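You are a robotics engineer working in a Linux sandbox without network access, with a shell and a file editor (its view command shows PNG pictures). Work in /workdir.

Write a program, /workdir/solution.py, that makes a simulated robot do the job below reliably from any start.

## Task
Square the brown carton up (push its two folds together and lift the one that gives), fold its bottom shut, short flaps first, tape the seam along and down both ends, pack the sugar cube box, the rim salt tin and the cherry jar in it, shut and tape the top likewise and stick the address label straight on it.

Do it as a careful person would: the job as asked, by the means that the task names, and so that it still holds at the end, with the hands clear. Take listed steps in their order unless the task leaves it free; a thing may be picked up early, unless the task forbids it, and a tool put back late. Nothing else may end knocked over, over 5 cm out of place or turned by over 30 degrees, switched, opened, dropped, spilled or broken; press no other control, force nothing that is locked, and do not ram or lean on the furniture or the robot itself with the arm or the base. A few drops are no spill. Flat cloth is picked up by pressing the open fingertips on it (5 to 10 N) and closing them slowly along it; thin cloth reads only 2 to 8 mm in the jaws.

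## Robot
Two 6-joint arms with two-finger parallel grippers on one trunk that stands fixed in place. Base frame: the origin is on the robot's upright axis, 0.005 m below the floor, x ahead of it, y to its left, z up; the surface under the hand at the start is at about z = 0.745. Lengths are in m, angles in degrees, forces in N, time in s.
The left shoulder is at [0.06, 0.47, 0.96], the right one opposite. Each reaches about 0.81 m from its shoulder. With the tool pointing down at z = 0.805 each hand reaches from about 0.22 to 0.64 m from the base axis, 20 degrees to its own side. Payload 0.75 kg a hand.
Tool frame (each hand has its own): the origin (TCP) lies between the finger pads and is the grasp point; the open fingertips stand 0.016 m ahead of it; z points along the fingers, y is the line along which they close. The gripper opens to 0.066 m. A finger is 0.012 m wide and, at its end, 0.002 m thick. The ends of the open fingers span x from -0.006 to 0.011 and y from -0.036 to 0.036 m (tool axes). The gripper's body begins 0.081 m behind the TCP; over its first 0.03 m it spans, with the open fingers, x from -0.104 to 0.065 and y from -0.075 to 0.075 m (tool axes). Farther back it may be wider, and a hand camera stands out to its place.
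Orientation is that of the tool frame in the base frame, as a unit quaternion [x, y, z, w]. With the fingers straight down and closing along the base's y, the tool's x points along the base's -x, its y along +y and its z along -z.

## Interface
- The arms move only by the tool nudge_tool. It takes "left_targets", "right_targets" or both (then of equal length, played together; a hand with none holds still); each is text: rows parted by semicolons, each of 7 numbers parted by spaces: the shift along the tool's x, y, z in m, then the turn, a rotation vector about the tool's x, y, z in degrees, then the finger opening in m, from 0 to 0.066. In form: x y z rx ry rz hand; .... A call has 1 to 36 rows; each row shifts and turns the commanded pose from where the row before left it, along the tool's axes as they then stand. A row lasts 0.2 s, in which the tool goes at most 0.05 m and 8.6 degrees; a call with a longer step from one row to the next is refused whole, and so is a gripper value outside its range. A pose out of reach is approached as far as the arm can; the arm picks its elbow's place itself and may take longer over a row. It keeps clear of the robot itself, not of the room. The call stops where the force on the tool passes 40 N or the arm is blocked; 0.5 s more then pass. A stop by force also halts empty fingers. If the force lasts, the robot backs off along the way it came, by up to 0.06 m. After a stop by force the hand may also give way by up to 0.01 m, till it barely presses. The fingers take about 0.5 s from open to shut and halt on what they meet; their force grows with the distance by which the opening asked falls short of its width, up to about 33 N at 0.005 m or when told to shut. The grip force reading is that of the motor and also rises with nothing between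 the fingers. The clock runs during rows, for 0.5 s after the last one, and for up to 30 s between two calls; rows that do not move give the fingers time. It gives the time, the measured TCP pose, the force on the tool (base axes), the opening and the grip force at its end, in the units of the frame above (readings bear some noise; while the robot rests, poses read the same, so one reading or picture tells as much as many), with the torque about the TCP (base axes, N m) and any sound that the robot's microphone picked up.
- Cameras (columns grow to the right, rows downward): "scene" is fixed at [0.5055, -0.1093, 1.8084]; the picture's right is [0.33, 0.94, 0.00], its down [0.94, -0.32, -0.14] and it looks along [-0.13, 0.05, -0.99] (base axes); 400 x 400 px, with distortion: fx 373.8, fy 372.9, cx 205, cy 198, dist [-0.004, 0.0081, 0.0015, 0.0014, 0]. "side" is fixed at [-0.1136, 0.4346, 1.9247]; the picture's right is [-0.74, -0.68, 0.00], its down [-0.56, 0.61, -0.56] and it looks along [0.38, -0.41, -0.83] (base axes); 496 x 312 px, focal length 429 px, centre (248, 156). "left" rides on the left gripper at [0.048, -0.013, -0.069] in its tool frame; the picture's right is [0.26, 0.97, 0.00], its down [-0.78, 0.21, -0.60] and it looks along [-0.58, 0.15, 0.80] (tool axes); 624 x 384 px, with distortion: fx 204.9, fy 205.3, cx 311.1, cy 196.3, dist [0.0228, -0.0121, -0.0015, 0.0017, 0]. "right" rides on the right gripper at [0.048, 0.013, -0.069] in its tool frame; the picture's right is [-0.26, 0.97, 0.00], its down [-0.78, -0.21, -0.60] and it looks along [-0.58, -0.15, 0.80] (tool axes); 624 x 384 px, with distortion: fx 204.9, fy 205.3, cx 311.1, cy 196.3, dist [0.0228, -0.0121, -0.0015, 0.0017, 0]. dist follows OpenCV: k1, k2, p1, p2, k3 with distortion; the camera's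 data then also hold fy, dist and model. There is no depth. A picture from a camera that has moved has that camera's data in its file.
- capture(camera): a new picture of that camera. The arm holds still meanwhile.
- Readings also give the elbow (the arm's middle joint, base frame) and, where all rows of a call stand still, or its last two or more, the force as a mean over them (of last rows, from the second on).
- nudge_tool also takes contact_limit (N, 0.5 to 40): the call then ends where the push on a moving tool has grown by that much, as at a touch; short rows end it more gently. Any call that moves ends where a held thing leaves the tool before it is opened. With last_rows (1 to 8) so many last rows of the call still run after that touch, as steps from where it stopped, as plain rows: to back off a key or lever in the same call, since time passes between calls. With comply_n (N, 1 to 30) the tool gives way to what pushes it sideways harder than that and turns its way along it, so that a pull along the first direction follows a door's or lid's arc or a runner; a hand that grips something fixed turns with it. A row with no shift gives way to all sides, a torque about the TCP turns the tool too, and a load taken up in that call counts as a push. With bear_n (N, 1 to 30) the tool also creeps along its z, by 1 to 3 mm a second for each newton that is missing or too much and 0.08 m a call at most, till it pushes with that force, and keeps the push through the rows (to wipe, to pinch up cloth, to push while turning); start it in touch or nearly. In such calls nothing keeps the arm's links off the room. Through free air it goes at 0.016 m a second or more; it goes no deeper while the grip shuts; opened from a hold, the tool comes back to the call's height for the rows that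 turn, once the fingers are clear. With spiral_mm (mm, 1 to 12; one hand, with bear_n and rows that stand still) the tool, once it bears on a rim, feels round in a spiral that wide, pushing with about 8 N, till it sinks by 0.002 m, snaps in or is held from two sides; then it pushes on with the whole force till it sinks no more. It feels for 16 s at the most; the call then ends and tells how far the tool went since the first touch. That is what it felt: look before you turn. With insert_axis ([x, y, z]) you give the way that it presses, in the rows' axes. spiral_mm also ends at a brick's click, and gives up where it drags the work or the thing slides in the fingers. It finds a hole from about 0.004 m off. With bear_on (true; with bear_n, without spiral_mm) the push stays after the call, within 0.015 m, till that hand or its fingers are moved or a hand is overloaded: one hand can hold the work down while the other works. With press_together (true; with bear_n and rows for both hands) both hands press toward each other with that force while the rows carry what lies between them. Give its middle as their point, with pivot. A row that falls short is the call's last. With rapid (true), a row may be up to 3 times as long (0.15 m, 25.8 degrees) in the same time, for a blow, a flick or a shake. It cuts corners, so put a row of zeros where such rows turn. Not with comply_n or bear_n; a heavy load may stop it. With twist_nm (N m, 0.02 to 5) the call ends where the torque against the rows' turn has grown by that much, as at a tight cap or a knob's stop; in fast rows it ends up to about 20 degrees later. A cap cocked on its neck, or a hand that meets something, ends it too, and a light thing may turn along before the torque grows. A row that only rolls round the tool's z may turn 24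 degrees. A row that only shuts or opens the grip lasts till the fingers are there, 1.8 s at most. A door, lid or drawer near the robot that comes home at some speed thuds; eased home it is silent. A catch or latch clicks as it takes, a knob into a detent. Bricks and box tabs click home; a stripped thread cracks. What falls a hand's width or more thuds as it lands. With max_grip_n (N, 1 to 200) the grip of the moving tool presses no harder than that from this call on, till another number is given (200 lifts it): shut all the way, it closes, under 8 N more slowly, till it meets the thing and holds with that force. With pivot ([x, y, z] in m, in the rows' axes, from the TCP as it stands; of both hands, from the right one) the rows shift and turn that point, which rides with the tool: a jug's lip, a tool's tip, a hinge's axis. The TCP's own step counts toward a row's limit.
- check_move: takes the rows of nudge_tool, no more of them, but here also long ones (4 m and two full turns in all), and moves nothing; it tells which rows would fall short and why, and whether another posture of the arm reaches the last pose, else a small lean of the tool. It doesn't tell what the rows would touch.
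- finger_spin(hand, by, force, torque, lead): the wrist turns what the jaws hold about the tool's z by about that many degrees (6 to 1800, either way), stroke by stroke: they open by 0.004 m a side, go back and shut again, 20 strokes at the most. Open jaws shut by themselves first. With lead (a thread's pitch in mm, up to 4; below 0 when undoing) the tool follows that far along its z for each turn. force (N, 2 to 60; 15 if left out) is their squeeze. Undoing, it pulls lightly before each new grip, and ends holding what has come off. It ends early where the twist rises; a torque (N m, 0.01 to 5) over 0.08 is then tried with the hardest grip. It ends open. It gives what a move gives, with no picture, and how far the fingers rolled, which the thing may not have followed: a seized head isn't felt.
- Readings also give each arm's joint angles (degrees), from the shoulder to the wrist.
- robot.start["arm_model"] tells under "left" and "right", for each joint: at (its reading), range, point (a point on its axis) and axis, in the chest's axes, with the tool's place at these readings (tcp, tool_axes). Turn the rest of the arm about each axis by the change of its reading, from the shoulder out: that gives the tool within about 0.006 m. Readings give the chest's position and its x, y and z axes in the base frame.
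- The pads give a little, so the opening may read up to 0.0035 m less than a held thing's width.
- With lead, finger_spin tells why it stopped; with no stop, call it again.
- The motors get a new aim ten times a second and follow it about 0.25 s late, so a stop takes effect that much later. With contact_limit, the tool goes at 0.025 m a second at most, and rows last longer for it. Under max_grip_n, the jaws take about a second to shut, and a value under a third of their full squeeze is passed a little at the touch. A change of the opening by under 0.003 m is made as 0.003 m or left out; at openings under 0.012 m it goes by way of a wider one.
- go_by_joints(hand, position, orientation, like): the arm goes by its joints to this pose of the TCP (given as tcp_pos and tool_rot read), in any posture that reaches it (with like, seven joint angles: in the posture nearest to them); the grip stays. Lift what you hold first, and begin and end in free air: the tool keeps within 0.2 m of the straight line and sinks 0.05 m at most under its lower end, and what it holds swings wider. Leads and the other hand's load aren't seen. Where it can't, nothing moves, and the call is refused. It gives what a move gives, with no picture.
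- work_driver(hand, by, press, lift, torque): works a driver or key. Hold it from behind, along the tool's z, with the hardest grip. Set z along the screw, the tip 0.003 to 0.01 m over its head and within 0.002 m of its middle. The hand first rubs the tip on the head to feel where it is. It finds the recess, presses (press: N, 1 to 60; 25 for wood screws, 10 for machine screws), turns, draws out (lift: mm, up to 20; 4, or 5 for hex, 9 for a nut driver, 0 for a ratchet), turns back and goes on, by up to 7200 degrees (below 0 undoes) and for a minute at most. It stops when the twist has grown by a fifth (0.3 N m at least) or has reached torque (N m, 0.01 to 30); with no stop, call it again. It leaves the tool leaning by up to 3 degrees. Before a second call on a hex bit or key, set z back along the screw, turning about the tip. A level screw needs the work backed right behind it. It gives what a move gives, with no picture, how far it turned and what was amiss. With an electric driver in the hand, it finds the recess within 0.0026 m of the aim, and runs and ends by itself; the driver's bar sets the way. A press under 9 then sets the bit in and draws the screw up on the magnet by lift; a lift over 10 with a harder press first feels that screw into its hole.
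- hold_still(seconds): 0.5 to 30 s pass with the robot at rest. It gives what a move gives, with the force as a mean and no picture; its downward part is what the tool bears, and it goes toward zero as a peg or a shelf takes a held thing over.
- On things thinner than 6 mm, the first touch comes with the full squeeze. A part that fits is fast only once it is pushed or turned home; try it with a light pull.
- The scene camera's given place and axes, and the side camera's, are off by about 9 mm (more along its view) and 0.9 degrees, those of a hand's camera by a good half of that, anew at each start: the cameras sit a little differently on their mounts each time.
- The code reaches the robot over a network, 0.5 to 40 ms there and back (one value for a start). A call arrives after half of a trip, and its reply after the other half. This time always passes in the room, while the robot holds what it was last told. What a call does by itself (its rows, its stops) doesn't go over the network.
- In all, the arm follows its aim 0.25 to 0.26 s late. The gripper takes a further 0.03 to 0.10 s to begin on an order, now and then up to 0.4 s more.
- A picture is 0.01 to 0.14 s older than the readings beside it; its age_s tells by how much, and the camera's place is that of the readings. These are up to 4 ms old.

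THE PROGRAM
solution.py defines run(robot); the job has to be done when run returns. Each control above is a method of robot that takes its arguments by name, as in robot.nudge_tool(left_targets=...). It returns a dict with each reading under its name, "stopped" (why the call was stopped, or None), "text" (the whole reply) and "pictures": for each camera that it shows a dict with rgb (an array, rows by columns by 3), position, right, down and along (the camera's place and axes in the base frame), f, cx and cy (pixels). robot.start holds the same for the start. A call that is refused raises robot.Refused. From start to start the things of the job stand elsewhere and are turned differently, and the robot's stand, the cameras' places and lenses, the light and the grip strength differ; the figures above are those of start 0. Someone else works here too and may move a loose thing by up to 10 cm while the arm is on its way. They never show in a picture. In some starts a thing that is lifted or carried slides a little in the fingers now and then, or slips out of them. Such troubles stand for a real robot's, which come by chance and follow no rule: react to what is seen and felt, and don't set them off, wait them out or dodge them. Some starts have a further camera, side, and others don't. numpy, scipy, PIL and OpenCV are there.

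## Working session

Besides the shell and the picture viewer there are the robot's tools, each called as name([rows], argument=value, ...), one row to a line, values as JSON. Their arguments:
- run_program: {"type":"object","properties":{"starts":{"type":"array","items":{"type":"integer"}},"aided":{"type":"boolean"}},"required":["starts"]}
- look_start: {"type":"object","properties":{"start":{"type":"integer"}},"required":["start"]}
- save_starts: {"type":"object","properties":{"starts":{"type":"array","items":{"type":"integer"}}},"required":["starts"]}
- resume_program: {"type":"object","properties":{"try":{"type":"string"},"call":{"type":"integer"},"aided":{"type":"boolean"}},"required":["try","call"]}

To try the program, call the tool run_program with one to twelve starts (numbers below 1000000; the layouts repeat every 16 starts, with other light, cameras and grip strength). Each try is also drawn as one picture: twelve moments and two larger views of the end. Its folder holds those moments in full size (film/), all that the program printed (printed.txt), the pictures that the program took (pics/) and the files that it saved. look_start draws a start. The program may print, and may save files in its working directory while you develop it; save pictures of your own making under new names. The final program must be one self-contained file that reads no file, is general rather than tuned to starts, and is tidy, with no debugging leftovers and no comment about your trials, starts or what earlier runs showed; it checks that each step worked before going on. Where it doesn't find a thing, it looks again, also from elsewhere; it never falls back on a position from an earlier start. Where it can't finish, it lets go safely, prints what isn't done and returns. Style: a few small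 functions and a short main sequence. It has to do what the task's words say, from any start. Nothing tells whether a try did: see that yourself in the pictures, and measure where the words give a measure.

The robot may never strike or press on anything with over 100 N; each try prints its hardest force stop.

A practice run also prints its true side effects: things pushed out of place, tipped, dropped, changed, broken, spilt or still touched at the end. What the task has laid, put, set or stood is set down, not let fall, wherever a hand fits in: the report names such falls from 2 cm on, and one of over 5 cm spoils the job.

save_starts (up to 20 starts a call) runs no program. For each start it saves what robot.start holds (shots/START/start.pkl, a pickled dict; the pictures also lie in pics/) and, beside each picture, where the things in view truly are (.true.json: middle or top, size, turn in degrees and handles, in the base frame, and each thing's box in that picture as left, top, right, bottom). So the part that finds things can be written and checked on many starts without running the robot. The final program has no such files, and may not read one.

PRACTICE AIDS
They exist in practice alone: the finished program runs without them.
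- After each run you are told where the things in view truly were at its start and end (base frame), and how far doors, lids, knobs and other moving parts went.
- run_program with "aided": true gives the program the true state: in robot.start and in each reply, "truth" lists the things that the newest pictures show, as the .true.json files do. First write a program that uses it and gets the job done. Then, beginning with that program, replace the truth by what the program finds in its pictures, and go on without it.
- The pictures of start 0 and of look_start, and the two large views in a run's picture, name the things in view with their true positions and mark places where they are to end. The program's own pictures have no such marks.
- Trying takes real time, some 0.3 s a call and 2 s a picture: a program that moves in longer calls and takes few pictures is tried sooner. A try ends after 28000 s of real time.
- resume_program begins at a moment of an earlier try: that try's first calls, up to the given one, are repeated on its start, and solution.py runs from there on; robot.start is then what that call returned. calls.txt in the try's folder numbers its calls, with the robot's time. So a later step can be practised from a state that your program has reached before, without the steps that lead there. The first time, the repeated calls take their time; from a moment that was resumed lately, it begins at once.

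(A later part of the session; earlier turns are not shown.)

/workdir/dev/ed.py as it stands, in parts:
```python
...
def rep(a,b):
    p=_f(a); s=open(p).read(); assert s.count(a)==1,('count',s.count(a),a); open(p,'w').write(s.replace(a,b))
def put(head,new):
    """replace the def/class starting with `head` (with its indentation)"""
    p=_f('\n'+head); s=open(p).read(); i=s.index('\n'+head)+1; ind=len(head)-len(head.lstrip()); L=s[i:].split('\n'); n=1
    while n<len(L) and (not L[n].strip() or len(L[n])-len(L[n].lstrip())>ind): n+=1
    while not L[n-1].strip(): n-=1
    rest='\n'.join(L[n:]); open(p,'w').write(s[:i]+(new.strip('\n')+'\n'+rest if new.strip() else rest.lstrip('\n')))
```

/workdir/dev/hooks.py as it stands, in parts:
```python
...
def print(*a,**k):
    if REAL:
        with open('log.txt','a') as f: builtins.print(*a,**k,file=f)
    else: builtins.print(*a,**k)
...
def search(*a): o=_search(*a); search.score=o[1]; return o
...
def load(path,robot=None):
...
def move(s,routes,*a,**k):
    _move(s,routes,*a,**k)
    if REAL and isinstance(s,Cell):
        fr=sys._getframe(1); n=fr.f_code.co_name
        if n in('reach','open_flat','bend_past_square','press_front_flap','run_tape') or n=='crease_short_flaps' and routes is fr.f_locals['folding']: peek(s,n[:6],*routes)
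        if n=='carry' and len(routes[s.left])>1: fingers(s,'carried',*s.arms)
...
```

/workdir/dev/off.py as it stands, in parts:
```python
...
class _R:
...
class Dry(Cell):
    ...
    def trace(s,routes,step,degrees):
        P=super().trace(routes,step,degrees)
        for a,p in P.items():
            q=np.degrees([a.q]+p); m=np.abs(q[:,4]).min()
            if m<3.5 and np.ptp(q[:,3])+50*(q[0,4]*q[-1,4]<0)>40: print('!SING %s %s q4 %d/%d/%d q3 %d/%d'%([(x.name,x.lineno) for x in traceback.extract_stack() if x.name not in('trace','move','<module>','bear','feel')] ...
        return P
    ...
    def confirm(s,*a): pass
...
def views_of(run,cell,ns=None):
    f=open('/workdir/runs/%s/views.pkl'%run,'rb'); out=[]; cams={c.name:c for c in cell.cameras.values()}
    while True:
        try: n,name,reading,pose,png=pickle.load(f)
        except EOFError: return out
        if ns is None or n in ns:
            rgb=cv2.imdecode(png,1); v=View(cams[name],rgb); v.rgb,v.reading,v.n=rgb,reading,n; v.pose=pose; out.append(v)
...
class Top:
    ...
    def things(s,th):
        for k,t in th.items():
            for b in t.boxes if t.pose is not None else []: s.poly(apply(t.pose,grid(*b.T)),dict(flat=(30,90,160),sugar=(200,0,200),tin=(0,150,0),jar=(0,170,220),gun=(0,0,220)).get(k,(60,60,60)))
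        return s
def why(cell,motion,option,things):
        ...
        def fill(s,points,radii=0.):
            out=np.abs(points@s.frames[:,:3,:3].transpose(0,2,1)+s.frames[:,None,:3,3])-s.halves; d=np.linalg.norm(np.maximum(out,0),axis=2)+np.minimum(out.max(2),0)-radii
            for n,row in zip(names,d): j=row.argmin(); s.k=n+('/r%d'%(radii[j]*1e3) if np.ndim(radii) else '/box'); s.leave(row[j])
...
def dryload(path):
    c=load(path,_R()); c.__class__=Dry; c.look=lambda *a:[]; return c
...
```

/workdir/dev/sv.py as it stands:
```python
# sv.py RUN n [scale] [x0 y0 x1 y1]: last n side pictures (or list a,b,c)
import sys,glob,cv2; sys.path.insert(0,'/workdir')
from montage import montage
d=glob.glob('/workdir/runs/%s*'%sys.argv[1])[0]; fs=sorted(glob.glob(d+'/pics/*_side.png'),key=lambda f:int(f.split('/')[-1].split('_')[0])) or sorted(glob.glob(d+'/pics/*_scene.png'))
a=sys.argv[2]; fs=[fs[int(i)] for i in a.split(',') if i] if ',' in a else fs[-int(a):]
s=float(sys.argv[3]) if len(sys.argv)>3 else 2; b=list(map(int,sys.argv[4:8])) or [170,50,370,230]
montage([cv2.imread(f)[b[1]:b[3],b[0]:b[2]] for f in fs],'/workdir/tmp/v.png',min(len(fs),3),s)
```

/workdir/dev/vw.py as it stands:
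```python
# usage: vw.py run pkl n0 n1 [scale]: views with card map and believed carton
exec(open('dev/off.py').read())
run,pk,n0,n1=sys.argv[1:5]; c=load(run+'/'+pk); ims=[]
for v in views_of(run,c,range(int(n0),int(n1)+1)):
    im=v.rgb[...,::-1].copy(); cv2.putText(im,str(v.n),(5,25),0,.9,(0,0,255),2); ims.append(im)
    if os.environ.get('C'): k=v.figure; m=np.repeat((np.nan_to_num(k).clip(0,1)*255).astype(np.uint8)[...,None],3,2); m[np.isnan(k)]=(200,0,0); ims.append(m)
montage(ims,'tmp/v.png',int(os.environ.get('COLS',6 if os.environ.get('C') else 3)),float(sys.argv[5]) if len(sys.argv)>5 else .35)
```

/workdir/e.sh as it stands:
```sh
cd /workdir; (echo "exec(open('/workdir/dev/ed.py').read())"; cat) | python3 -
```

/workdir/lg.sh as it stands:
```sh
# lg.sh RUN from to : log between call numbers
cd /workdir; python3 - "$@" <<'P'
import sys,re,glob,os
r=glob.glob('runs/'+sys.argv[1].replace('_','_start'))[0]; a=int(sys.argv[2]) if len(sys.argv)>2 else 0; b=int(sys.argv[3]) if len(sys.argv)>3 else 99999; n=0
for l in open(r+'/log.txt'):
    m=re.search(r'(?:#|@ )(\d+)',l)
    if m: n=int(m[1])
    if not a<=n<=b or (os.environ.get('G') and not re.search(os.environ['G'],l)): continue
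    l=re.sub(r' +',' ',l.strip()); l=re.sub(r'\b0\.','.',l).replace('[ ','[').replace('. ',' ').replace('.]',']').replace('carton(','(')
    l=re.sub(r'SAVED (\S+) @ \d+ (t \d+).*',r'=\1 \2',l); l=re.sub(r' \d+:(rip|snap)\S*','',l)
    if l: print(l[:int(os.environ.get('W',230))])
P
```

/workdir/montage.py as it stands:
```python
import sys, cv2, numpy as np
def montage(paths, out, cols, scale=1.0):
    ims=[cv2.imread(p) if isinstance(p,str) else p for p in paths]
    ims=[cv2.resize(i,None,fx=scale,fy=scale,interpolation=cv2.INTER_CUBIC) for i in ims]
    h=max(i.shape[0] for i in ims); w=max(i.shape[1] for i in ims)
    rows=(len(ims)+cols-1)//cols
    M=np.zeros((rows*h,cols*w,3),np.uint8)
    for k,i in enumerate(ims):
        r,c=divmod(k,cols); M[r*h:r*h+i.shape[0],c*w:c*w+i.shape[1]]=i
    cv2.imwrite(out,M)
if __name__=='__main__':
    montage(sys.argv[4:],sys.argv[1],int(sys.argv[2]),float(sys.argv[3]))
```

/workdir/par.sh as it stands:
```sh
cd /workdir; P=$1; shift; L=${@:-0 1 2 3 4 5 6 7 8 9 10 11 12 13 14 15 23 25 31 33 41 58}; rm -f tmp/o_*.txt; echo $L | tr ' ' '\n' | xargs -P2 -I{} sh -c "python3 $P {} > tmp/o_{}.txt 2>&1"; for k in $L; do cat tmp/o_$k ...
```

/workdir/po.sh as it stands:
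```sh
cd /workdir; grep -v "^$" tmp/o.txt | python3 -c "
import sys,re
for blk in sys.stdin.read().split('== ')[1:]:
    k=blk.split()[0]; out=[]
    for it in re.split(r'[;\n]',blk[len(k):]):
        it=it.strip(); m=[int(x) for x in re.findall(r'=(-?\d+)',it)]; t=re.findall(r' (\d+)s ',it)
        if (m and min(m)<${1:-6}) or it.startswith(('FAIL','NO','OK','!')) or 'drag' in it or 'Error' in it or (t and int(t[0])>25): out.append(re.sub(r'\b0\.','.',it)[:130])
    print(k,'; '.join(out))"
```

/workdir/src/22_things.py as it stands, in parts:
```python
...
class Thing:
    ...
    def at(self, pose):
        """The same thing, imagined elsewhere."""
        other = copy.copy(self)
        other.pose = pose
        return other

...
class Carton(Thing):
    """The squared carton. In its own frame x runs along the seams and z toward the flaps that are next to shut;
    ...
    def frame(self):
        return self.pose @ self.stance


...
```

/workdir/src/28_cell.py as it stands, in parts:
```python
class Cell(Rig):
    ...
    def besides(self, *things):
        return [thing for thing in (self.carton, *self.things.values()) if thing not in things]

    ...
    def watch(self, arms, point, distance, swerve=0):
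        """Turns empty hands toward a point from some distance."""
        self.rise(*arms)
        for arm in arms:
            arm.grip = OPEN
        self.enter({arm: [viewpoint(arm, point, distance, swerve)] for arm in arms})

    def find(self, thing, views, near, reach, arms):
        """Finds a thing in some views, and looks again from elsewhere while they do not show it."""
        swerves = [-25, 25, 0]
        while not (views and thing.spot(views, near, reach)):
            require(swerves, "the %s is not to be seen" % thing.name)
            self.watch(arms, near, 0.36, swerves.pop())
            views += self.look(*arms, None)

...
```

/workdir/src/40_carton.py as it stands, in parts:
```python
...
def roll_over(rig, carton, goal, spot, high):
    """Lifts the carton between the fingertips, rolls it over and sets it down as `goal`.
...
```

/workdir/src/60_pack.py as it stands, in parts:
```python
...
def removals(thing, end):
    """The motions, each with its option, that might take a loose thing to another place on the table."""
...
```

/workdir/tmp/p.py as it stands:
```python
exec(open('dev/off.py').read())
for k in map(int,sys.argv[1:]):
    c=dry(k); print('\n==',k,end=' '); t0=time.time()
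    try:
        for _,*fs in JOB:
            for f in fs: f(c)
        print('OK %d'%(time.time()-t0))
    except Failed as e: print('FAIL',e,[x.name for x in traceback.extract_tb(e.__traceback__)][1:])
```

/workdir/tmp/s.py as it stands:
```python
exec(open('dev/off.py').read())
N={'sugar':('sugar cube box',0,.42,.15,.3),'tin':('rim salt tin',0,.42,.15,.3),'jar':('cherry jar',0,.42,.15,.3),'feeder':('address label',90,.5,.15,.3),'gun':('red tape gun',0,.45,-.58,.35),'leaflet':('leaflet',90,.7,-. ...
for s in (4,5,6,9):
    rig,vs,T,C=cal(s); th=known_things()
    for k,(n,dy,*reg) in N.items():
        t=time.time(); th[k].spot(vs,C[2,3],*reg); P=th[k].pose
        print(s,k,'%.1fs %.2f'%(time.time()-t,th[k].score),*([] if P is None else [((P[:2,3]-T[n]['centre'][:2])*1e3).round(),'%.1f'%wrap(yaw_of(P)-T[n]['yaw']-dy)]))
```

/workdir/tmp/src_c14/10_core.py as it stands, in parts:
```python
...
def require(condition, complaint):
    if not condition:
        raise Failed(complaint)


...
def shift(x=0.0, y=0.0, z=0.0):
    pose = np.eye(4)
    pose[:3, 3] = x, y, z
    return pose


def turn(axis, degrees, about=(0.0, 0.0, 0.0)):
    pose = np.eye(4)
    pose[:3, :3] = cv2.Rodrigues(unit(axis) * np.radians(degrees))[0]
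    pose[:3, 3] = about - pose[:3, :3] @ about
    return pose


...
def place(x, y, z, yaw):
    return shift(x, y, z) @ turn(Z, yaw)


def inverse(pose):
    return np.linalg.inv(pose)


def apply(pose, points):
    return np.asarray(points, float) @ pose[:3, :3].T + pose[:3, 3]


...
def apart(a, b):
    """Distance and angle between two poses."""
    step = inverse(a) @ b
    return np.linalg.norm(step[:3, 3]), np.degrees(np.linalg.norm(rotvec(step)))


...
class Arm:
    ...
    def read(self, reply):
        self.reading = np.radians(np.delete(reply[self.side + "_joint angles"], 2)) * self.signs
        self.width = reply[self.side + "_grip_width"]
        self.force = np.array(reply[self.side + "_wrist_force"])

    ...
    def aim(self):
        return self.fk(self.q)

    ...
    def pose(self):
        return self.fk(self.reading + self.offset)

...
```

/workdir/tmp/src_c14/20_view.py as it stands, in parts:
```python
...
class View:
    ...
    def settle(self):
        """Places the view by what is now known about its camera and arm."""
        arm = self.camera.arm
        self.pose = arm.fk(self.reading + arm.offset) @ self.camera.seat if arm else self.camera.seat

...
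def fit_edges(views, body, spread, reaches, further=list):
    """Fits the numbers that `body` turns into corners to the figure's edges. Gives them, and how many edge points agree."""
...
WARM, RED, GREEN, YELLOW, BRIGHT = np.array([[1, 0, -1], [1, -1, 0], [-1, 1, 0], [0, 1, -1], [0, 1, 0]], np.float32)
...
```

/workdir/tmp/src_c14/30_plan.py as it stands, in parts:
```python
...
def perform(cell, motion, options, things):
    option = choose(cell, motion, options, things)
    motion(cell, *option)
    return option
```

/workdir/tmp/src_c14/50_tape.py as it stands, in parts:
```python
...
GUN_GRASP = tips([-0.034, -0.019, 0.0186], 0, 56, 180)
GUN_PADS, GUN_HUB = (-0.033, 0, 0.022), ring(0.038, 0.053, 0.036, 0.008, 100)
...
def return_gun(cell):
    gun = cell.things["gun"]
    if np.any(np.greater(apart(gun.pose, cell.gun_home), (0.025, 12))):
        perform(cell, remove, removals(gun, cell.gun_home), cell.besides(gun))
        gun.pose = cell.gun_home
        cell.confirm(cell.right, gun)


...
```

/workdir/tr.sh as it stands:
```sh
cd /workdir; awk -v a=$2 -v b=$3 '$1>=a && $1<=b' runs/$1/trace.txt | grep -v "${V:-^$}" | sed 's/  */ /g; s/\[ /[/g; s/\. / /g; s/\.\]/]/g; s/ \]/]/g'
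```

```bash
cd /workdir && python3 dev/sv.py 116_start28 4,5,6,7,8,9 2 150 60 350 220; sed -n 147,168p src/40_carton.py; sh tr.sh 116_start28 144 153 | cut -c1-140; W=300 sh lg.sh 116_28 0 38 | head -2; G="stand_it_up\|carried" W=200 sh lg.sh 115_28 0 200
```

```text
def roll_over(rig, carton, goal, spot, high):
    """Lifts the carton between the fingertips, rolls it over and sets it down as `goal`.

    The end walls are held at a spot (y, z) of the carton. The right hand rolls it, and the left is only a pivot."""
    left, right = rig.arms
    rig.stand(apply(goal.pose, goal.corners * 0.6))
    stages = [(carton, 0), (carton, 0.012), (carton, high), (carton.at(goal.pose), high),
              *((Carton(goal.pose, angle, *carton.ends), 0.018) for angle in np.linspace(carton.roll, goal.roll, 13)), (goal, -0.001)]
    frames = [shift(z=lift) @ stage.frame for stage, lift in stages]
    for frame in frames[1:]:
        rig.fill(apply(frame @ inverse(carton.stance), carton.points))

    def holds(frames, gap):
        half = np.array([LONG + gap, 0.0008 * carton.skew, 0])
        middle = np.r_[np.radians(carton.skew) * spot[0], spot]
        rolled = [frame @ tips(middle + half, 180, 0, 180) for frame in frames]
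        return {left: [tips(apply(frame, middle - half), yaw_of(frame), 9) for frame in frames],
                right: [pose @ turn(Y, -8 * pose[2, 0], (0, 0, 0.016)) for pose in rolled]}

    carry(rig, holds, frames, *((0, 0.022), 0.0075) if SHUT in carton.ends else ((0, OPEN), 0.0065))


144 feel l[332 -162 837] e[1.8 1.8 1.7] f[-9 22 9] w0.0 r[348 -441 851] e[2 -2.6 1.7] f[9 -12 -13] w66.1
145 feel l[333 -163 838] e[2.8 1.6 2.1] f[-11 27 9] w0.0 r[348 -442 851] e[2.1 -4.6 1.7] f[8 -14 -11] w66.1
147 carry l[333 -161 839] e[2.6 3.9 -9.1] f[9 -12 -13] w0.0 r[347 -441 862] e[1.3 -2.8 1] f[9 -11 -12] w66.1
150 carry l[351 -24 920] e[3.8 0 6.4] f[-7 12 9] w0.0 r[446 -291 919] e[8.3 -7.5 5.4] f[-8 -10 9] w66.1
152 carry l[338 7 913] e[-0.5 1.4 -0.8] f[7 -11 -9] w0.0 r[448 -313 915] e[1.7 0.3 1.5] f[-15 3 5] w66.1
153 rise l[330 15 1244] e[-1 1.1 2.5] f[-1 1 -9] w0.0 r[435 -312 1158] e[0.1 0 -0] f[3 1 -6] w66.1
spot carton .84 (.385 -.275 -10) [3 -11] 2; spot box .78 (.384 .126 -149) [3 -3] -1; spot tin .77 (.516 .116 0) [3 -4] ; spot jar .75 (.453 .029 0) [ -3] ; spot feeder .81 (.542 -.020 -12) [2 -4] -0; spot gun .72 (.306 -.695 -5) [-7 ] -3; spot leaflet .76 (.740 -.443 -11) [4 -19] 1;=survey37 t 45
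```

View /workdir/tmp/v.png

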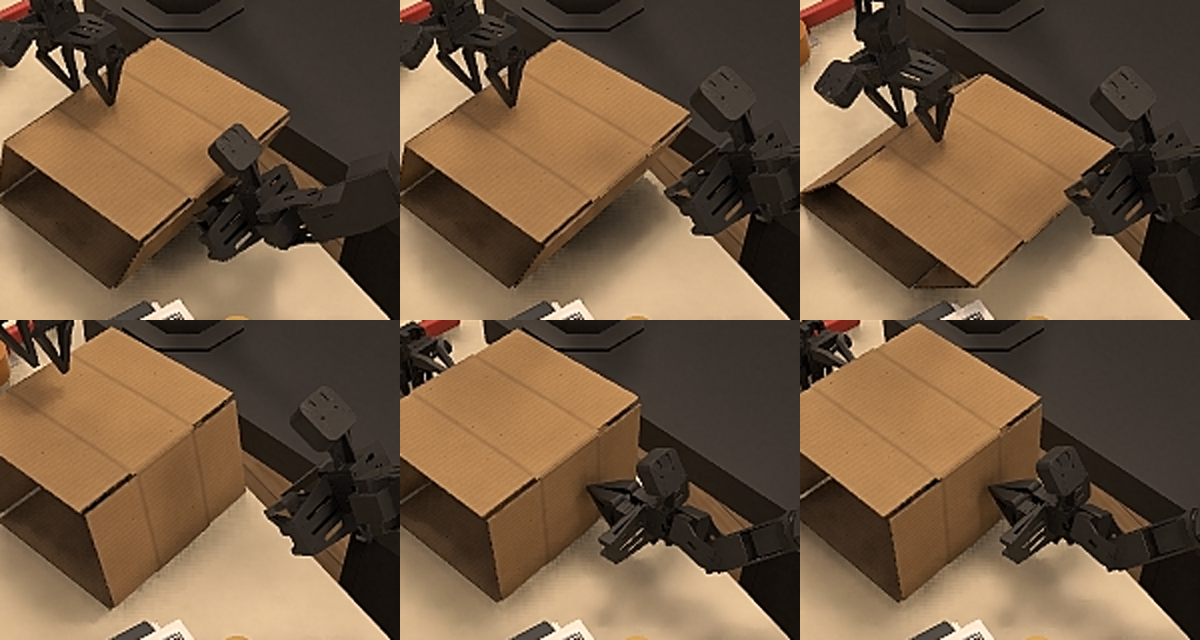

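```bash
cd /workdir && python3 dev/sv.py 116_start28 10, 2 170 60 370 260; cp tmp/v.png tmp/v1.png; COLS=2 python3 dev/vw.py 116_start28 loc170 153 162 0.7; python3 -c "
import cv2,numpy as np
a,b=cv2.imread('tmp/v1.png'),cv2.imread('tmp/v.png'); h=max(a.shape[0],b.shape[0]); p=lambda i:np.pad(i,((0,h-i.shape[0]),(0,0),(0,0))); cv2.imwrite('tmp/v.png',np.hstack([p(a),p(b)]))"
cat > tmp/q.py <<'E'
exec(open('dev/off.py').read())
c=dryload('116_start28/square_up130'); carton=c.carton
for g in ((.38,-.155,-74),(.38,-.18,-82),(.38,-.205,-82),(.38,-.205,-90),(.38,-.23,-82),(.36,-.205,-82),(.4,-.205,-82),(.4,-.23,-90)):
    goal=Carton(place(g[0],g[1],carton.pose[2,3],g[2]),0,*carton.ends)
    print(g,why(c,roll_over,(carton,goal,(.012,.03),.02),c.besides(carton)),'|',why(c,room_to_crease,(goal,),c.besides(carton)),'|',[why(c,crease_short_flaps,(goal.frame@turn(Z,y),*o),c.besides(carton)) for o in ((110,0),(30,90),(30,-90)) for y in (4,-4)])
E
python3 tmp/q.py; grep -h "carried" runs/11[456]*/log.txt | awk '{print $4}' | sort -n | uniq -c | tr '\n' ' '
```

```text
(0.38, -0.155, -74) jar/box=3 feeder/box=5 base/box=5 | crease_short_flaps=5 | ['joint=5', '', 'the right arm does not reach=-1000', '', '', '']
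(0.38, -0.18, -82) feeder/box=1 | crease_short_flaps=8 | ['joint=8', '', '', '', '', '']
(0.38, -0.205, -82) feeder/box=-3 | crease_short_flaps=2 | ['joint=2', 'joint=2', 'the right arm does not reach=-1000', '', '', '']
(0.38, -0.205, -90) feeder/box=3 | there is no room to crease short flaps=-1000 crease_short_flaps=2 | ['joint=2', 'the left arm does not reach=-1000', '', '', '', '']
(0.38, -0.23, -82)  | there is no room to crease short flaps=-1000 | ['the left arm does not reach=-1000', 'the left arm does not reach=-1000', 'the right arm does not reach=-1000', '', '', '']
(0.36, -0.205, -82) base/box=-1 |  | ['', '', 'joint=3', '', '', '']
(0.4, -0.205, -82) feeder/box=-14 | there is no room to crease short flaps=-1000 crease_short_flaps=2 | ['joint=2', 'the left arm does not reach=-1000', 'the right arm does not reach=-1000', '', '', '']
(0.4, -0.23, -90)  | there is no room to crease short flaps=-1000 | ['the left arm does not reach=-1000', 'the left arm does not reach=-1000', '', '', '', '']
     23 -180       3 -179       1 -175       1 -173       6 -1      43 -0      64 0       1 26       1 170       2 171       1 172       3 178       1 179      13 180 
```

View /workdir/tmp/v.png

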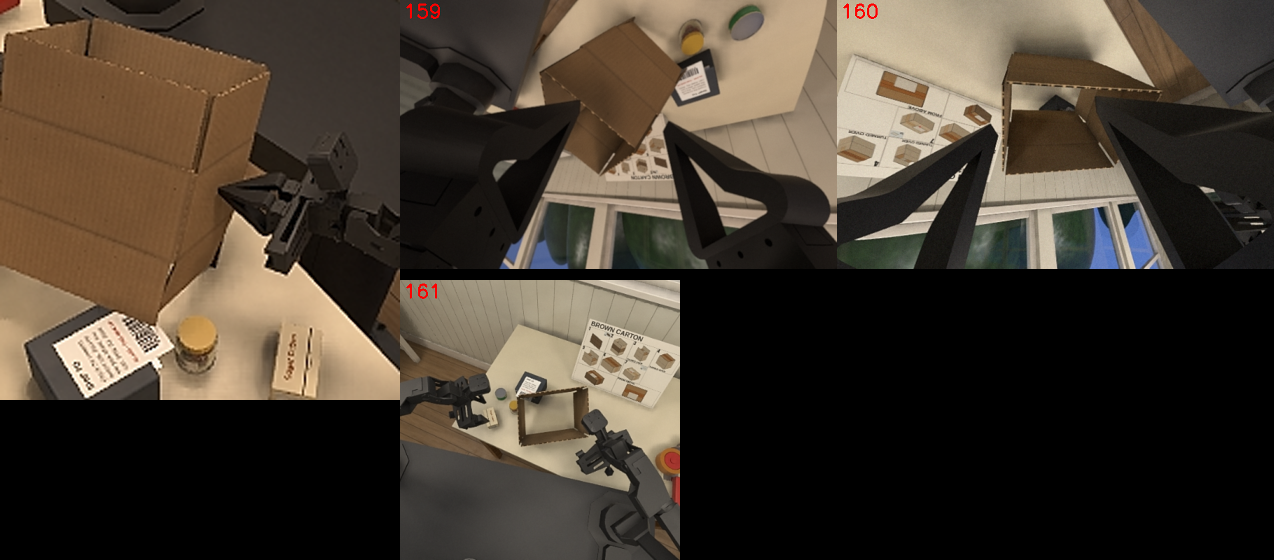

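```bash
cd /workdir && for k in 0 6 7 20 27 29; do echo "== $k"; grep -B3 -A0 "^FAILED" runs/116_start$k/log.txt | grep -v "^$\|^--" | sed "s/\['.*//; s/ tilt.*//" | cut -c1-130; done; grep -h "stopped in" runs/116_start20/log.txt | cut -c1-80; sh tr.sh 116_start20 108 116 | cut -c1-130; echo; grep -h -o "hits \[[0-9, ]*\]" runs/11[456]*/log.txt | tr -d '[],' | awk '{print $2}' | sort -n | head -30 | tr '\n' ' '; echo; grep -h " left \(box\|tin\|jar\)\| dragged" runs/116*/log.txt | sed 's/ yaw.*//; s/#[0-9]* //; s/left //; s/\.//g; s/  */ /g' | tr '\n' ' '; echo; grep -h "shows" runs/116*/log.txt | awk '{print $NF}' | sort -n | tr '\n' ' '
```

```text
== 0
== 6
== 7
  spot gun 0.94 (0.452 -0.688 -21) [1. 1.] 1
  spot gun 0.49 (0.450 -0.685 -22) [-1.  4.] 0
FAILED the tape gun has been moved 
== 20
 plan remove 0s room 14 [move_good box(0.339 0.187 132) (0.270 0.120 90) 0 180 90]
  spot box 0.86 (0.338 0.185 132) [ 1. -5.] -1
FAILED the hand does not hold the sugar cube box 
  spot box 0.67 (0.305 0.246 129) [ 11. -17.] -1
  spot box 0.52 (0.295 0.261 129) [ 1. -2.] -1
FAILED the sugar cube box has been moved 
== 27
  spot gun 0.78 (0.328 -0.626 3) [8. 3.] 0
  spot gun 0.94 (0.382 -0.595 -29) [4. 7.] 1
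FAILED the tape gun has slipped in the fingers 
  spot gun 0.85 (0.388 -0.603 -29) [9. 4.] 1
  spot gun 0.94 (0.405 -0.597 -29) [3. 6.] 1
FAILED the tape gun has slipped in the fingers 
== 29
 ?take_gun 0s [gun(0.410 -0.591 5)] room 15;  spot gun 0.92 (0.429 -0.598 4) [-5. -2.] 0
  spot gun 0.53 (0.433 -0.597 2) [-1. -1.] -2
FAILED the tape gun has been moved 
  #112 nudge_tool stopped in row 7 (right hand): the force on the tool passed it
109 open_flat l[357 -36 769] e[7.9 3.6 1.3] f[8 -12 -4] w29.1 r[391 -371 892] e[3 -4.8 2.4] f[2 -6 -6] w65.9
115 open_flat l[357 -25 825] e[2.2 1.7 -3.1] f[1 -1 0] w29.5 r[375 -225 918] e[3.3 -2 0.1] f[-12 -11 -1] w65.9

49 50 55 64 79 80 82 87 94 95 96 98 98 98 98 98 98 100 102 103 103 103 103 103 105 106 108 108 108 110 
box [ 1 -5 3] jar [ 3 -1 3] tin [ 4 -2 3] tin [4 4 1] jar [3 6 1] box [ 0 -2 3] box [3 4 1] tin [1 6 0] tin [-2 -1 -2] box [2 2 0] box [-3 1 -2] jar [0 5 0] jar [ 1 -0 -2] box [ 5 -1 -1] jar [ 2 1 -1] box [-2 4 -2] tin [ 3 -1 -2] jar [-6 0 -2] box [ 4 3 -4] box [ 4 -1 -5] tin [-1 -2 -4] tin [-8 -3 -5] jar [ 0 -0 -4] jar [ 1 -6 -5] box [12 -2 -2] tin [-2 7 0] tin [ 6 -3 -2] jar [1 1 0] jar [-6 -4 -2] box [-2 -4 -5] tin [-6 -7 -3] tin [-0 2 -5] jar [-3 -7 -3] jar [-1 -3 -5] box [-3 -1 -1] box [ 3 -3 -3] tin [-5 -3 -1] tin [-3 4 -3] jar [ 3 4 -3] box [-2 -2 -1] box [-1 1 -3] tin [-2 0 -1] tin [-2 1 -3] jar [-3 -1 -3] box [ 3 2 -3] box [ 0 -7 -5] tin [-9 -3 -5] jar [ 4 -1 -3] jar [-6 -4 -5] jar [2 1 3] box [-1 0 3] box [-5 -4 2] tin [1 0 3] tin [5 5 2] jar [ 2 10 2] box [ 2 -1 -0] box [-1 3 -1] tin [ 2 -1 -0] tin [-3 0 -1] jar [ 1 0 -0] jar [ 5 -0 -1] 
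0.06 0.06 0.07 0.07 0.07 0.08 0.08 0.09 0.10 0.11 0.11 0.17 0.24 0.25 0.25 0.25 0.25 0.25 0.25 0.26 0.26 0.28 0.73 0.74 0.86 0.90 0.91 0.94 0.94 0.95 0.96 0.96 0.96 0.97 0.97 0.97 0.98 0.98 0.98 0.99 0.99 0.99 0.99 0.99 0.99 0.99 0.99 1.00 1.00 1.00 1.00 1.00 1.00 1.00 1.00 
```

View /workdir/runs/116_start3/film.png

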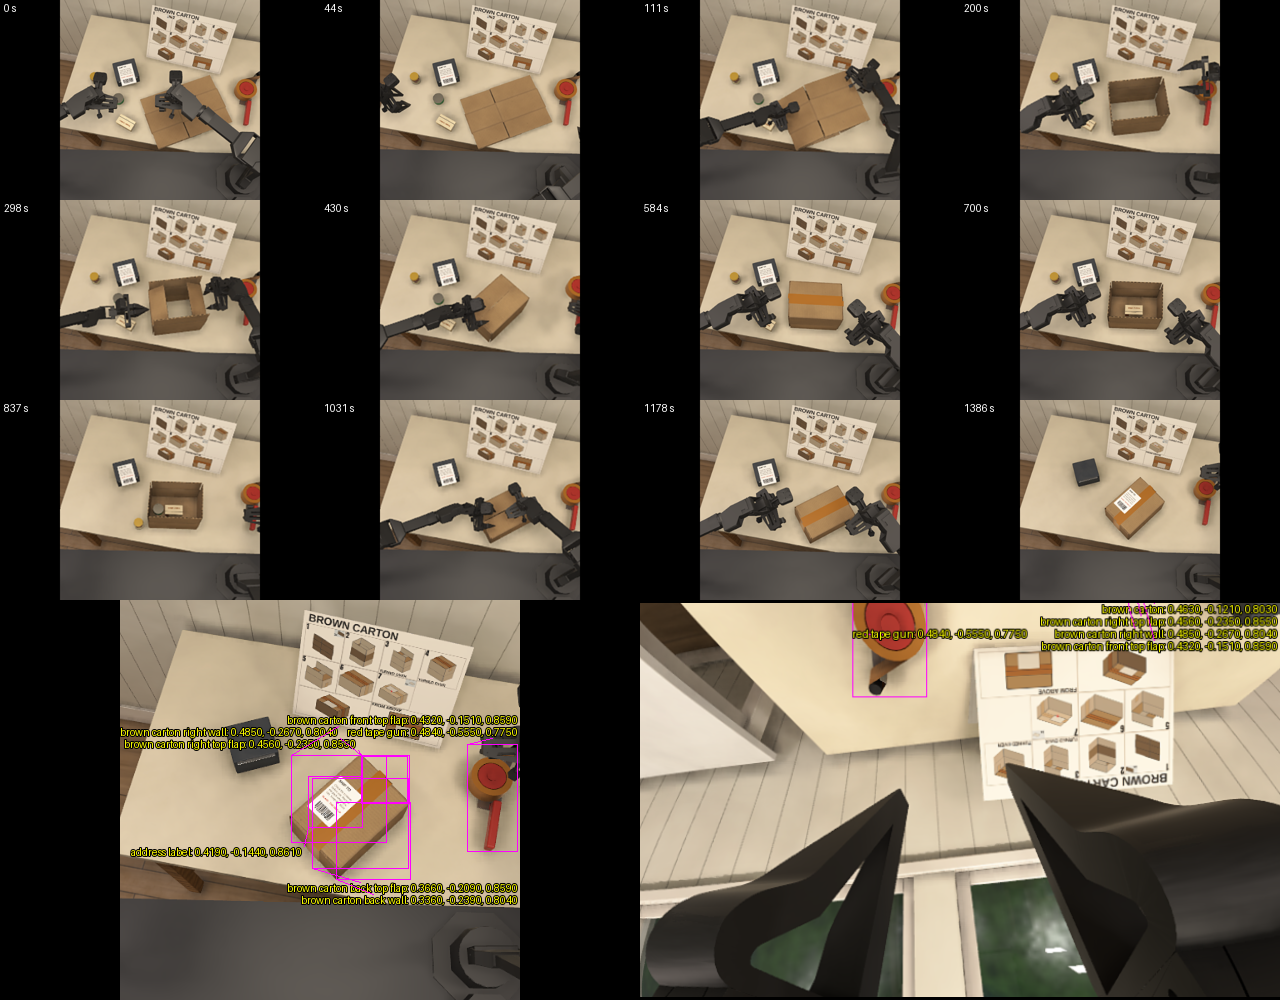

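```bash
cd /workdir && W=170 sh lg.sh 116_29 383 400; sh tr.sh 116_start29 388 400 | sed 's/l\[.*] w[0-9.]* r/r/' | cut -c1-100; W=170 sh lg.sh 116_27 264 330 | sed 's/ tilt.*//' | cut -c1-150; sh tr.sh 116_start27 280 288 | sed 's/l\[.*] w[0-9.]* r/r/' | cut -c1-100; grep -h "gun  believed" runs/116*/log.txt | sed 's/#[0-9]* gun  believed//; s/\.\([] ]\)/\1/g; s/  */ /g' | tr '\n' ';'
```

```text
#383 LOC (.416 -.157 -82) moved (.003 .014 2) skew 2 hits [212] err [-4 -1 -85] yaw -.1 roll 180 tilt -.0 th 92 fl 89 89 ? 90 | 0 0 0 1
shows .06
=turn_upright383 t 689
?move_good 0s [box(.306 .095 -94) (.416 -.158 98) 1 180 76 .23] room 10; plan move_good 0s room 10 [box(.306 .095 -94) (.416 -.158 98) 1 180 76 .23]
spot box .90 (.307 .098 -94) [2 2] 0
#400 left box [12 -2 -2] yaw -0 w 65.9 60.1
388 descend r[300 56 881] e[-2.6 4.4 3.2] f[-13 -22 -3] w65.8
391 reach_good r[307 100 772] e[0.7 2.4 4.9] f[-12 -26 4] w65.8
392 jaws r[308 102 772] e[1.1 4.5 4.1] f[-12 -24 4] w49.1
393 move_good r[307 99 850] e[-0 1.6 -2] f[-1 -3 -11] w49.1
394 move_good r[294 70 995] e[-1.3 -0.6 -2.6] f[-1 -2 -11] w49.1
396 move_good r[417 -158 1007] e[0.5 -1.2 0.4] f[-17 -18 -10] w49.1
397 move_good r[418 -158 778] e[1.8 -0.7 1.2] f[4 5 8] w49.1
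398 jaws r[419 -159 776] e[2.6 -1.9 -0.8] f[0 0 4] w60.1
399 move_good r[418 -159 1006] e[1.9 -1.9 -0.9] f[-4 -6 -10] w60.1
#264 LOC (.384 -.178 -45) moved (.000 .007 3) skew -5 hits [146] err [5 -6 -4] yaw -.3 roll 0
=shut264 t 444
?take_gun 0s no; plan move_it_away 0s room 5 [(.387 -.594 -29)]
plan remove 0s room 15 [shove_gun gun(.327 -.624 1) (.387 -.594 -29) 0]
spot gun .78 (.328 -.626 3) [8 3] 0
spot gun .94 (.382 -.595 -29) [4 7] 1
FAILED the tape gun has slipped in the fingers ['tape', 'take_gun', 'h', 'check_gun', 'require']
#287 err [5 -6 -4] yaw -.3 roll -0
=fail287 t 494
#306 LOC (.385 -.179 -46) moved (.001 .000 -0) skew -5 hits [141] err [4 -6 -4] yaw .2 roll 0
?take_gun 0s no; plan move_it_away 0s room 13 [(.412 -.595 -29)]
plan remove 0s room 15 [shove_gun gun(.382 -.595 -29) (.412 -.595 -29) 0]
spot gun .85 (.388 -.603 -29) [9 4] 1
spot gun .94 (.405 -.597 -29) [3 6] 1
FAILED the tape gun has slipped in the fingers ['tape', 'take_gun', 'h', 'check_gun', 'require']
#329 err [4 -6 -4] yaw .2 roll -0
=fail329 t 606
282 take_gun r[331 -591 775] e[-3.9 -0.1 -5] f[2 2 7] w44.7
283 jaws r[331 -591 774] e[-4.4 -0.4 -5.2] f[0 1 7] w21.6
284 take_gun r[334 -592 868] e[-0.9 -1.5 -1.4] f[-3 -5 -10] w21.6
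 [ 2 -0 30] 0.1 true [-0 -6 33] in -1.6 out 0.5 w 21.7; [ 2 -0 18] -19.6 true [-5 -0 23] in -0.8 out -20.4 w 21.7; [ 6 -0 20] -18.2 true [ 4 -5 24] in -0.7 out -17.9 w 21.7; [ 6 -0 21] -18.2 true [ 0 1 26] in -0.8 out -19.0 w 21.7; [ 0 -0 33] 0.7 true [ 5 1 33] in 0.2 out 0.4 w 21.7; [ 2 -0 31] -2.9 true [ 2 -3 25] in -0.6 out -3.2 w 21.7; [ 3 -0 31] -1.6 true [ 9 1 31] in -0.6 out -1.7 w 21.7; [ 9 -0 29] -5.9 true [ 9 -3 22] in -1.1 out -6.7 w 21.7; [ 5 -0 27] -0.2 true [ 9 -1 27] in -1.5 out -0.7 w 21.7; [ 8 -0 27] -0.9 true [ 7 1 24] in -0.7 out -1.5 w 21.7; [ 2 -0 31] 0.6 true [ 6 -1 32] in -0.3 out 0.3 w 21.7; [ 2 -0 32] 0.4 true [ 0 1 29] in -0.8 out 0.3 w 21.7; [11 -0 22] -16.0 true [ 7 -8 21] in -1.6 out -18.1 w 21.6; [ 9 -0 23] -16.8 true [14 2 25] in -1.2 out -16.9 w 21.6; [11 -0 22] -16.3 true [ 9 -9 20] in -1.3 out -18.0 w 21.6; [ 9 -0 24] -18.0 true [16 2 25] in -1.0 out -16.8 w 21.6; [ 3 -0 31] -0.2 true [ 4 1 33] in -1.2 out -0.3 w 21.7; [ 3 -0 31] -0.6 true [ 2 -5 27] in -1.2 out -0.9 w 21.7; [ 3 -0 30] 0.6 true [ 4 1 32] in -1.1 out 0.3 w 21.7; [ 3 -0 30] 0.6 true [ 2 -5 26] in -0.9 out 0.5 w 21.7; [ 6 -0 28] 0.3 true [-0 -4 26] in -0.8 out -0.4 w 21.7; [ 6 -0 28] -0.6 true [ 8 -4 31] in -0.8 out -0.2 w 21.7; [-2 -0 27] 0.2 true [-10 -4 25] in -1.4 out -0.8 w 21.7; [-3 -0 27] -0.1 true [-2 -4 31] in -0.8 out 0.2 w 21.7; [ 8 -0 20] -14.4 true [ 2 -3 19] in -0.6 out -14.7 w 21.7; [ 6 -0 17] -19.8 true [ 7 -2 20] in -1.0 out -19.6 w 21.7; [ 7 -0 28] -4.8 true [ 1 -4 27] in -1.0 out -6.1 w 21.7; [ 6 -0 20] -18.7 true [ 8 -1 23] in -0.8 out -19.0 w 21.7; [ 4 0 14] -21.4 true [ 5 -3 14] in -0.6 out -21.3 w 21.6; [ 4 0 14] -21.3 true [ 3 -1 13] in -0.7 out -22.0 w 21.6; [ 1 -0 28] -0.1 true [ 1 -4 28] in -1.3 out -0.2 w 21.6; [ 2 -0 19] -16.3 true [ 0 -1 18] in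 -1.0 out -17.0 w 21.6; [ 7 -0 31] 1.1 true [11 -4 28] in -0.7 out -0.5 w 21.8; [ 7 -0 31] 0.3 true [ 8 6 27] in -1.5 out -0.1 w 21.8; [ 7 -0 31] -0.8 true [10 -5 28] in -0.9 out -1.8 w 21.8; [ 6 -0 31] -1.6 true [ 7 6 27] in -0.7 out -1.3 w 21.8; [-1 -0 30] 0.4 true [ 1 -3 32] in -0.3 out -0.2 w 21.6; [-1 -0 30] 0.3 true [-5 -0 30] in -0.5 out -0.6 w 21.6; [ 4 -0 29] -2.5 true [ 6 -4 32] in -0.9 out -2.4 w 21.6; [ 4 -0 18] -19.5 true [-0 -0 17] in -1.4 out -20.2 w 21.6; [ 7 -0 30] -0.2 true [ 9 -2 30] in -1.4 out -0.1 w 21.8; [ 7 -0 16] -19.9 true [ 3 0 15] in -0.7 out -20.5 w 21.8; [ 9 -0 23] -17.1 true [10 -1 23] in -0.4 out -17.1 w 21.8; [ 9 -0 23] -17.0 true [ 6 1 23] in -0.2 out -17.5 w 21.8;
```

```bash
cd /workdir && cat > tmp/q.py <<'E'
exec(open('dev/off.py').read())
c=load('116_start27/fail287',_R()); vs=[v for v in views_of('116_start27',c,[286,328]+list(range(350,375))) if v.camera.name=='right']; print([v.n for v in vs]); ims=[]
for v in vs[:2]+vs[3:4]:
    f=np.clip((v.tone - v.camera.card) @ RED / 0.5, 0, 1.1)
    ims.append(np.vstack([cv2.resize(v.rgb[...,::-1],None,fx=.6,fy=.6),cv2.resize(np.dstack([f*230]*3).astype(np.uint8),None,fx=.6,fy=.6)]))
cv2.imwrite('tmp/v.png',np.hstack(ims))
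E
python3 tmp/q.py; W=170 sh lg.sh 116_27 330 420 | sed 's/ tilt.*//' | cut -c1-150
```

```text
[286, 328, 353, 358, 364]
#348 LOC (.385 -.179 -46) moved (.001 .000 -0) skew -4 hits [128] err [3 -6 -4] yaw .4 roll -0
?take_gun 0s [gun(.405 -.597 -29)] room 13; spot gun .91 (.405 -.606 -31) [3 6] 0
#359 gun believed [11 - 22] -16.0 true [7 -8 21] in -1.6 out -18.1 w 21.6
plan run_tape 0s room 15 [(.385 -.179 -46) 118 0]
#365 gun believed [9 - 23] -16.8 true [14 2 25] in -1.2 out -16.9 w 21.6
#367 run_ta r[5 -3 -4] err [3 -6 -4] yaw .4 roll -0
#372 run_ta r[7 -4 11] err [3 -6 -4] yaw .3 roll 0
#376 run_ta l[ 1 3] err [3 -6 -4] yaw .3 roll -0
#382 run_ta r[-3 -3 3] err [2 -6 -4] yaw .4 roll -0
#385 run_ta r[3 -1 1] err [2 -6 -4] yaw .4 roll -0
#387 run_ta r[4 -1 -3] err [2 -6 -4] yaw .4 roll -0
#391 run_ta l[-1 1 -2] err [3 -6 -4] yaw .3 roll -0
#407 LOC (.387 -.182 -44) moved (.004 -.001 2) skew -1 hits [209] err [-1 -5 -4] yaw -1.4 roll -0
shows .96
=tape407 t 806
?work_on_the_carton 0s [(.380 -.180 -82) 1] room 15; plan slide 0s room 15 [(.387 -.182 -44) (.380 -.180 -82) 1 9 45]
```

View /workdir/tmp/v.png

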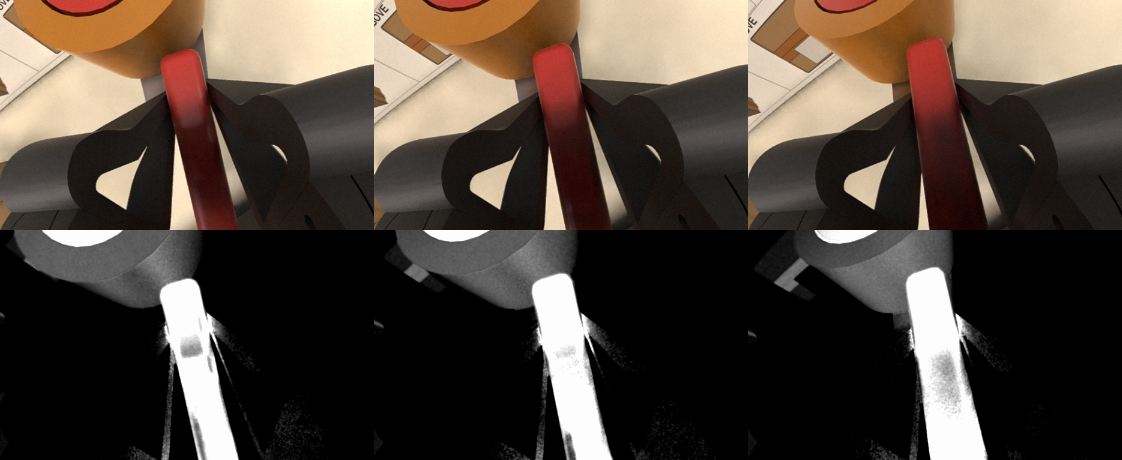

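```bash
cd /workdir && cat > tmp/q.py <<'E'
exec(open('dev/off.py').read())
import re
c=load('116_start27/fail287',_R())
for v in views_of('116_start27',c,[286,328,358]):
    P=v.pose@inverse(v.camera.seat); v.figure = np.clip((v.tone - v.camera.card) @ RED / 0.5, 0, 1.1)
    for rough in (-10, 0, 10, 20):
        seat=lambda n: inverse(GUN_GRASP) @ shift(*n[:3]) @ turn(Y, rough + n[3], GUN_PADS)
        n,h=fit_edges([v], lambda t: apply(P @ seat(t), GUN_HUB),np.array([0.01, 0.004, 0.01, 10]), (36, 24, 14, 8, 5, 4)); print((n[:3]*1e3).round(),round(rough+n[3]),h,end=' | ')
    print()
for d in sorted(glob.glob('runs/116*')):
    L=open(d+'/trace.txt').read().split('\n'); log=open(d+'/log.txt').read()
    for a,b,e in zip(L,L[1:],L[2:]):
        if ' take_gun ' in a and ' jaws ' in b:
            n=int(e.split()[0])+3; m=re.search(r'#(?:%d|%d|%d) gun  believed \[ *(\S+)'%(n,n+1,n+2),log); print(d[14:],b[b.rindex('r['):].split(' f')[0],m and m.group(1),end='; ')
E
python3 tmp/q.py
```

```text
[ 7. -0.  3.] -1 19 | [ 7. -0.  3.] -1 20 | [ 6. -1.  4.] 0 20 | [ 5. -1.  5.] 1 20 | 
[0. 0. 0.] -10 0 | [ 8. -0.  5.] 4 17 | [ 6. -1.  7.] 7 18 | [0. 0. 0.] 20 0 | 
[12.  1. -0.] 14 19 | [10.  0.  2.] 16 23 | [ 9. -0.  3.] 17 23 | [ 8. -1.  4.] 17 23 | 
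0 r[ 369 -635  771] e[-1.   2.5 -2.1] 2.; 0 r[ 374 -641  769] e[-2.   2.3 -4.2] 6.; 20 r[ 430 -593  775] e[-0.4 -0.3 -3.3] 0.; 20 r[ 431 -597  775] e[-1.   1.6 -3.6] 3.; 23 r[ 351 -684  773] e[1.1 2.2 0.8] 5.; 23 r[ 355 -694  769] e[ 2.  -2.5 -3.2] 2.; 27 r[ 331 -591  774] e[-4.4 -0.4 -5.2] None; 27 r[ 354 -593  772] e[-4.1 -0.5 -7.4] None; 27 r[ 353 -601  772] e[-5.3 -1.  -7.7] 11.; 27 r[ 357 -607  772] e[-6.7  2.2 -7.6] 11.; 29 r[ 369 -611  770] e[ 0.6  2.9 -3.9] 3.; 29 r[ 389 -618  772] e[-0.5  1.7 -1.6] 3.; 3 r[ 408 -591  780] e[-2.   2.9 -0.8] 6.; 3 r[ 421 -596  782] e[3.6 2.5 1. ] -2.; 33 r[ 392 -688  775] e[-2.7  1.7 -2.3] 8.; 33 r[ 398 -694  773] e[-1.6  3.  -4.2] 7.; 41 r[ 368 -696  764] e[ 0.3  1.3 -0.6] 4.; 41 r[ 379 -703  764] e[ 4.8 -0.9 -0.1] 1.; 58 r[ 445 -644  775] e[-2.6  2.9 -2.6] 7.; 58 r[ 450 -646  774] e[-0.6  2.9 -3.5] 7.; 6 r[ 357 -616  772] e[ 1.7 -0.1 -0.7] -1.; 6 r[ 354 -622  771] e[-2.9 -2.6 -1.9] 4.; 7 r[ 377 -668  777] e[-1.2  3.5 -1.2] 7.; 7 r[ 387 -673  772] e[-0.4  3.8 -6.3] 9.; 
```

```bash
cd /workdir && sh e.sh <<'E'
rep('''    def jaws(self, arm, width, force=200):''','''    def settle(self, arm):
        """Makes up for what a hand has come to rest beside its aim."""
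        lag = (arm.aim - arm.pose)[:3, 3]
        require(lag[2] > -0.015, "the fingers have landed on something")
        self.move({arm: [shift(*lag[:2]) @ arm.aim]})

    def jaws(self, arm, width, force=200):''')
rep('''gun.pose @ GUN_GRASP]})
    rig.jaws(right, 0)''','''gun.pose @ GUN_GRASP]})
    rig.settle(right)
    rig.jaws(right, 0)''')
rep('''    rig.jaws(arm, width - 0.014, 14)''','''    rig.settle(arm)
    rig.jaws(arm, width - 0.014, 14)''')
rep("require(hits > 20,","require(hits > 14,")
rep("if fits[best][2] > 50:","if fits[best][2] > 25 * len(views):")
put("def return_gun(",'''def return_gun(cell):
    gun = cell.things["gun"]
    cell.find(gun, [], gun.pose[:3, 3], 0.1, [cell.right])
    if np.any(np.greater(apart(gun.pose, cell.gun_home), (0.025, 12))):
        perform(cell, remove, removals(gun, cell.gun_home), cell.besides(gun))
        gun.pose = cell.gun_home
        cell.confirm(cell.right, gun)
''')
rep('''def roll_over(rig, carton, goal, spot, high):
    """Lifts the carton between the fingertips, rolls it over and sets it down as `goal`.
''','''def roll_over(rig, carton, goal, spot, high, aside):
    """Lifts the carton between the fingertips, rolls it over a little aside of `goal` and sets it down as that.
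''')
rep('''    stages = [(carton, 0), (carton, 0.012), (carton, high), (carton.at(goal.pose), high),
              *((Carton(goal.pose, angle, *carton.ends), 0.018) for angle in np.linspace(carton.roll, goal.roll, 13)), (goal, -0.001)]
''','''    rolls = [Carton(shift(y=aside) @ goal.pose, angle, *carton.ends) for angle in np.linspace(carton.roll, goal.roll, 13)]
    stages = [(carton, 0), (carton, 0.012), (carton, high), (rolls[0], high), *((stage, 0.018) for stage in (*rolls, goal)), (goal, -0.001)]
''')
rep("rig.fill(apply(frame @ inverse(carton.stance), carton.points))","rig.fill(apply(frame @ inverse(carton.stance), carton.points), 0.004)")
rep("[(0.012, 0.03)], (0.02, 0.09)))","[(0.012, 0.03)], (0.02, 0.09), (0, -0.05)))")
rep("(0.006 * side, -0.036), 0.02) for side in (1, -1)]","(0.006 * side, -0.036), 0.02, aside)\n                for aside in (0, -0.04) for side in (1, -1)]")
rep("    def confirm(s,*a): pass\n","    def confirm(s,*a): pass\n    def find(s,t,v,near,r,arms): s.watch(arms,near,.36)\n")
E
sh par.sh tmp/p.py > tmp/o.txt 2>&1; sh po.sh 3 | sed 's/NO move_it_away[^;]*; //g' | cut -c1-420
```

```text
0 move_it_away 1s [(.475 -.007 -11)] remove=2 jar/box=3; remove 0s [move_good box(.505 -.037 -11) (.475 -.007 -11) 1 0 75] carton/r2=2 joint=3 feeder/r14=5 jar/r14=8; TypeError: Cell.fill() takes 2 positional arguments but 3 were given
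1 TypeError: Cell.fill() takes 2 positional arguments but 3 were given
2 TypeError: Cell.fill() takes 2 positional arguments but 3 were given
3 TypeError: Cell.fill() takes 2 positional arguments but 3 were given
4 TypeError: Cell.fill() takes 2 positional arguments but 3 were given
5 TypeError: Cell.fill() takes 2 positional arguments but 3 were given
6 ?stand_it_up 72s no; TypeError: Cell.fill() takes 2 positional arguments but 3 were given
7 ?stand_it_up 71s no; FAIL there is no room to move it away ['stand_on_end', 'make_room', 'move_away', 'choose', 'choose', 'rehearse']
8 TypeError: Cell.fill() takes 2 positional arguments but 3 were given
9 TypeError: Cell.fill() takes 2 positional arguments but 3 were given
10 TypeError: Cell.fill() takes 2 positional arguments but 3 were given
11 TypeError: Cell.fill() takes 2 positional arguments but 3 were given
12 TypeError: Cell.fill() takes 2 positional arguments but 3 were given
13 TypeError: Cell.fill() takes 2 positional arguments but 3 were given
14 ?stand_it_up 81s no; TypeError: Cell.fill() takes 2 positional arguments but 3 were given
15 TypeError: Cell.fill() takes 2 positional arguments but 3 were given
23 TypeError: Cell.fill() takes 2 positional arguments but 3 were given
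25 TypeError: Cell.fill() takes 2 positional arguments but 3 were given
31 ?stand_it_up 76s no; TypeError: Cell.fill() takes 2 positional arguments but 3 were given
33 TypeError: Cell.fill() takes 2 positional arguments but 3 were given
41 TypeError: Cell.fill() takes 2 positional arguments but 3 were given
58 TypeError: Cell.fill() takes 2 positional arguments but 3 were given
```

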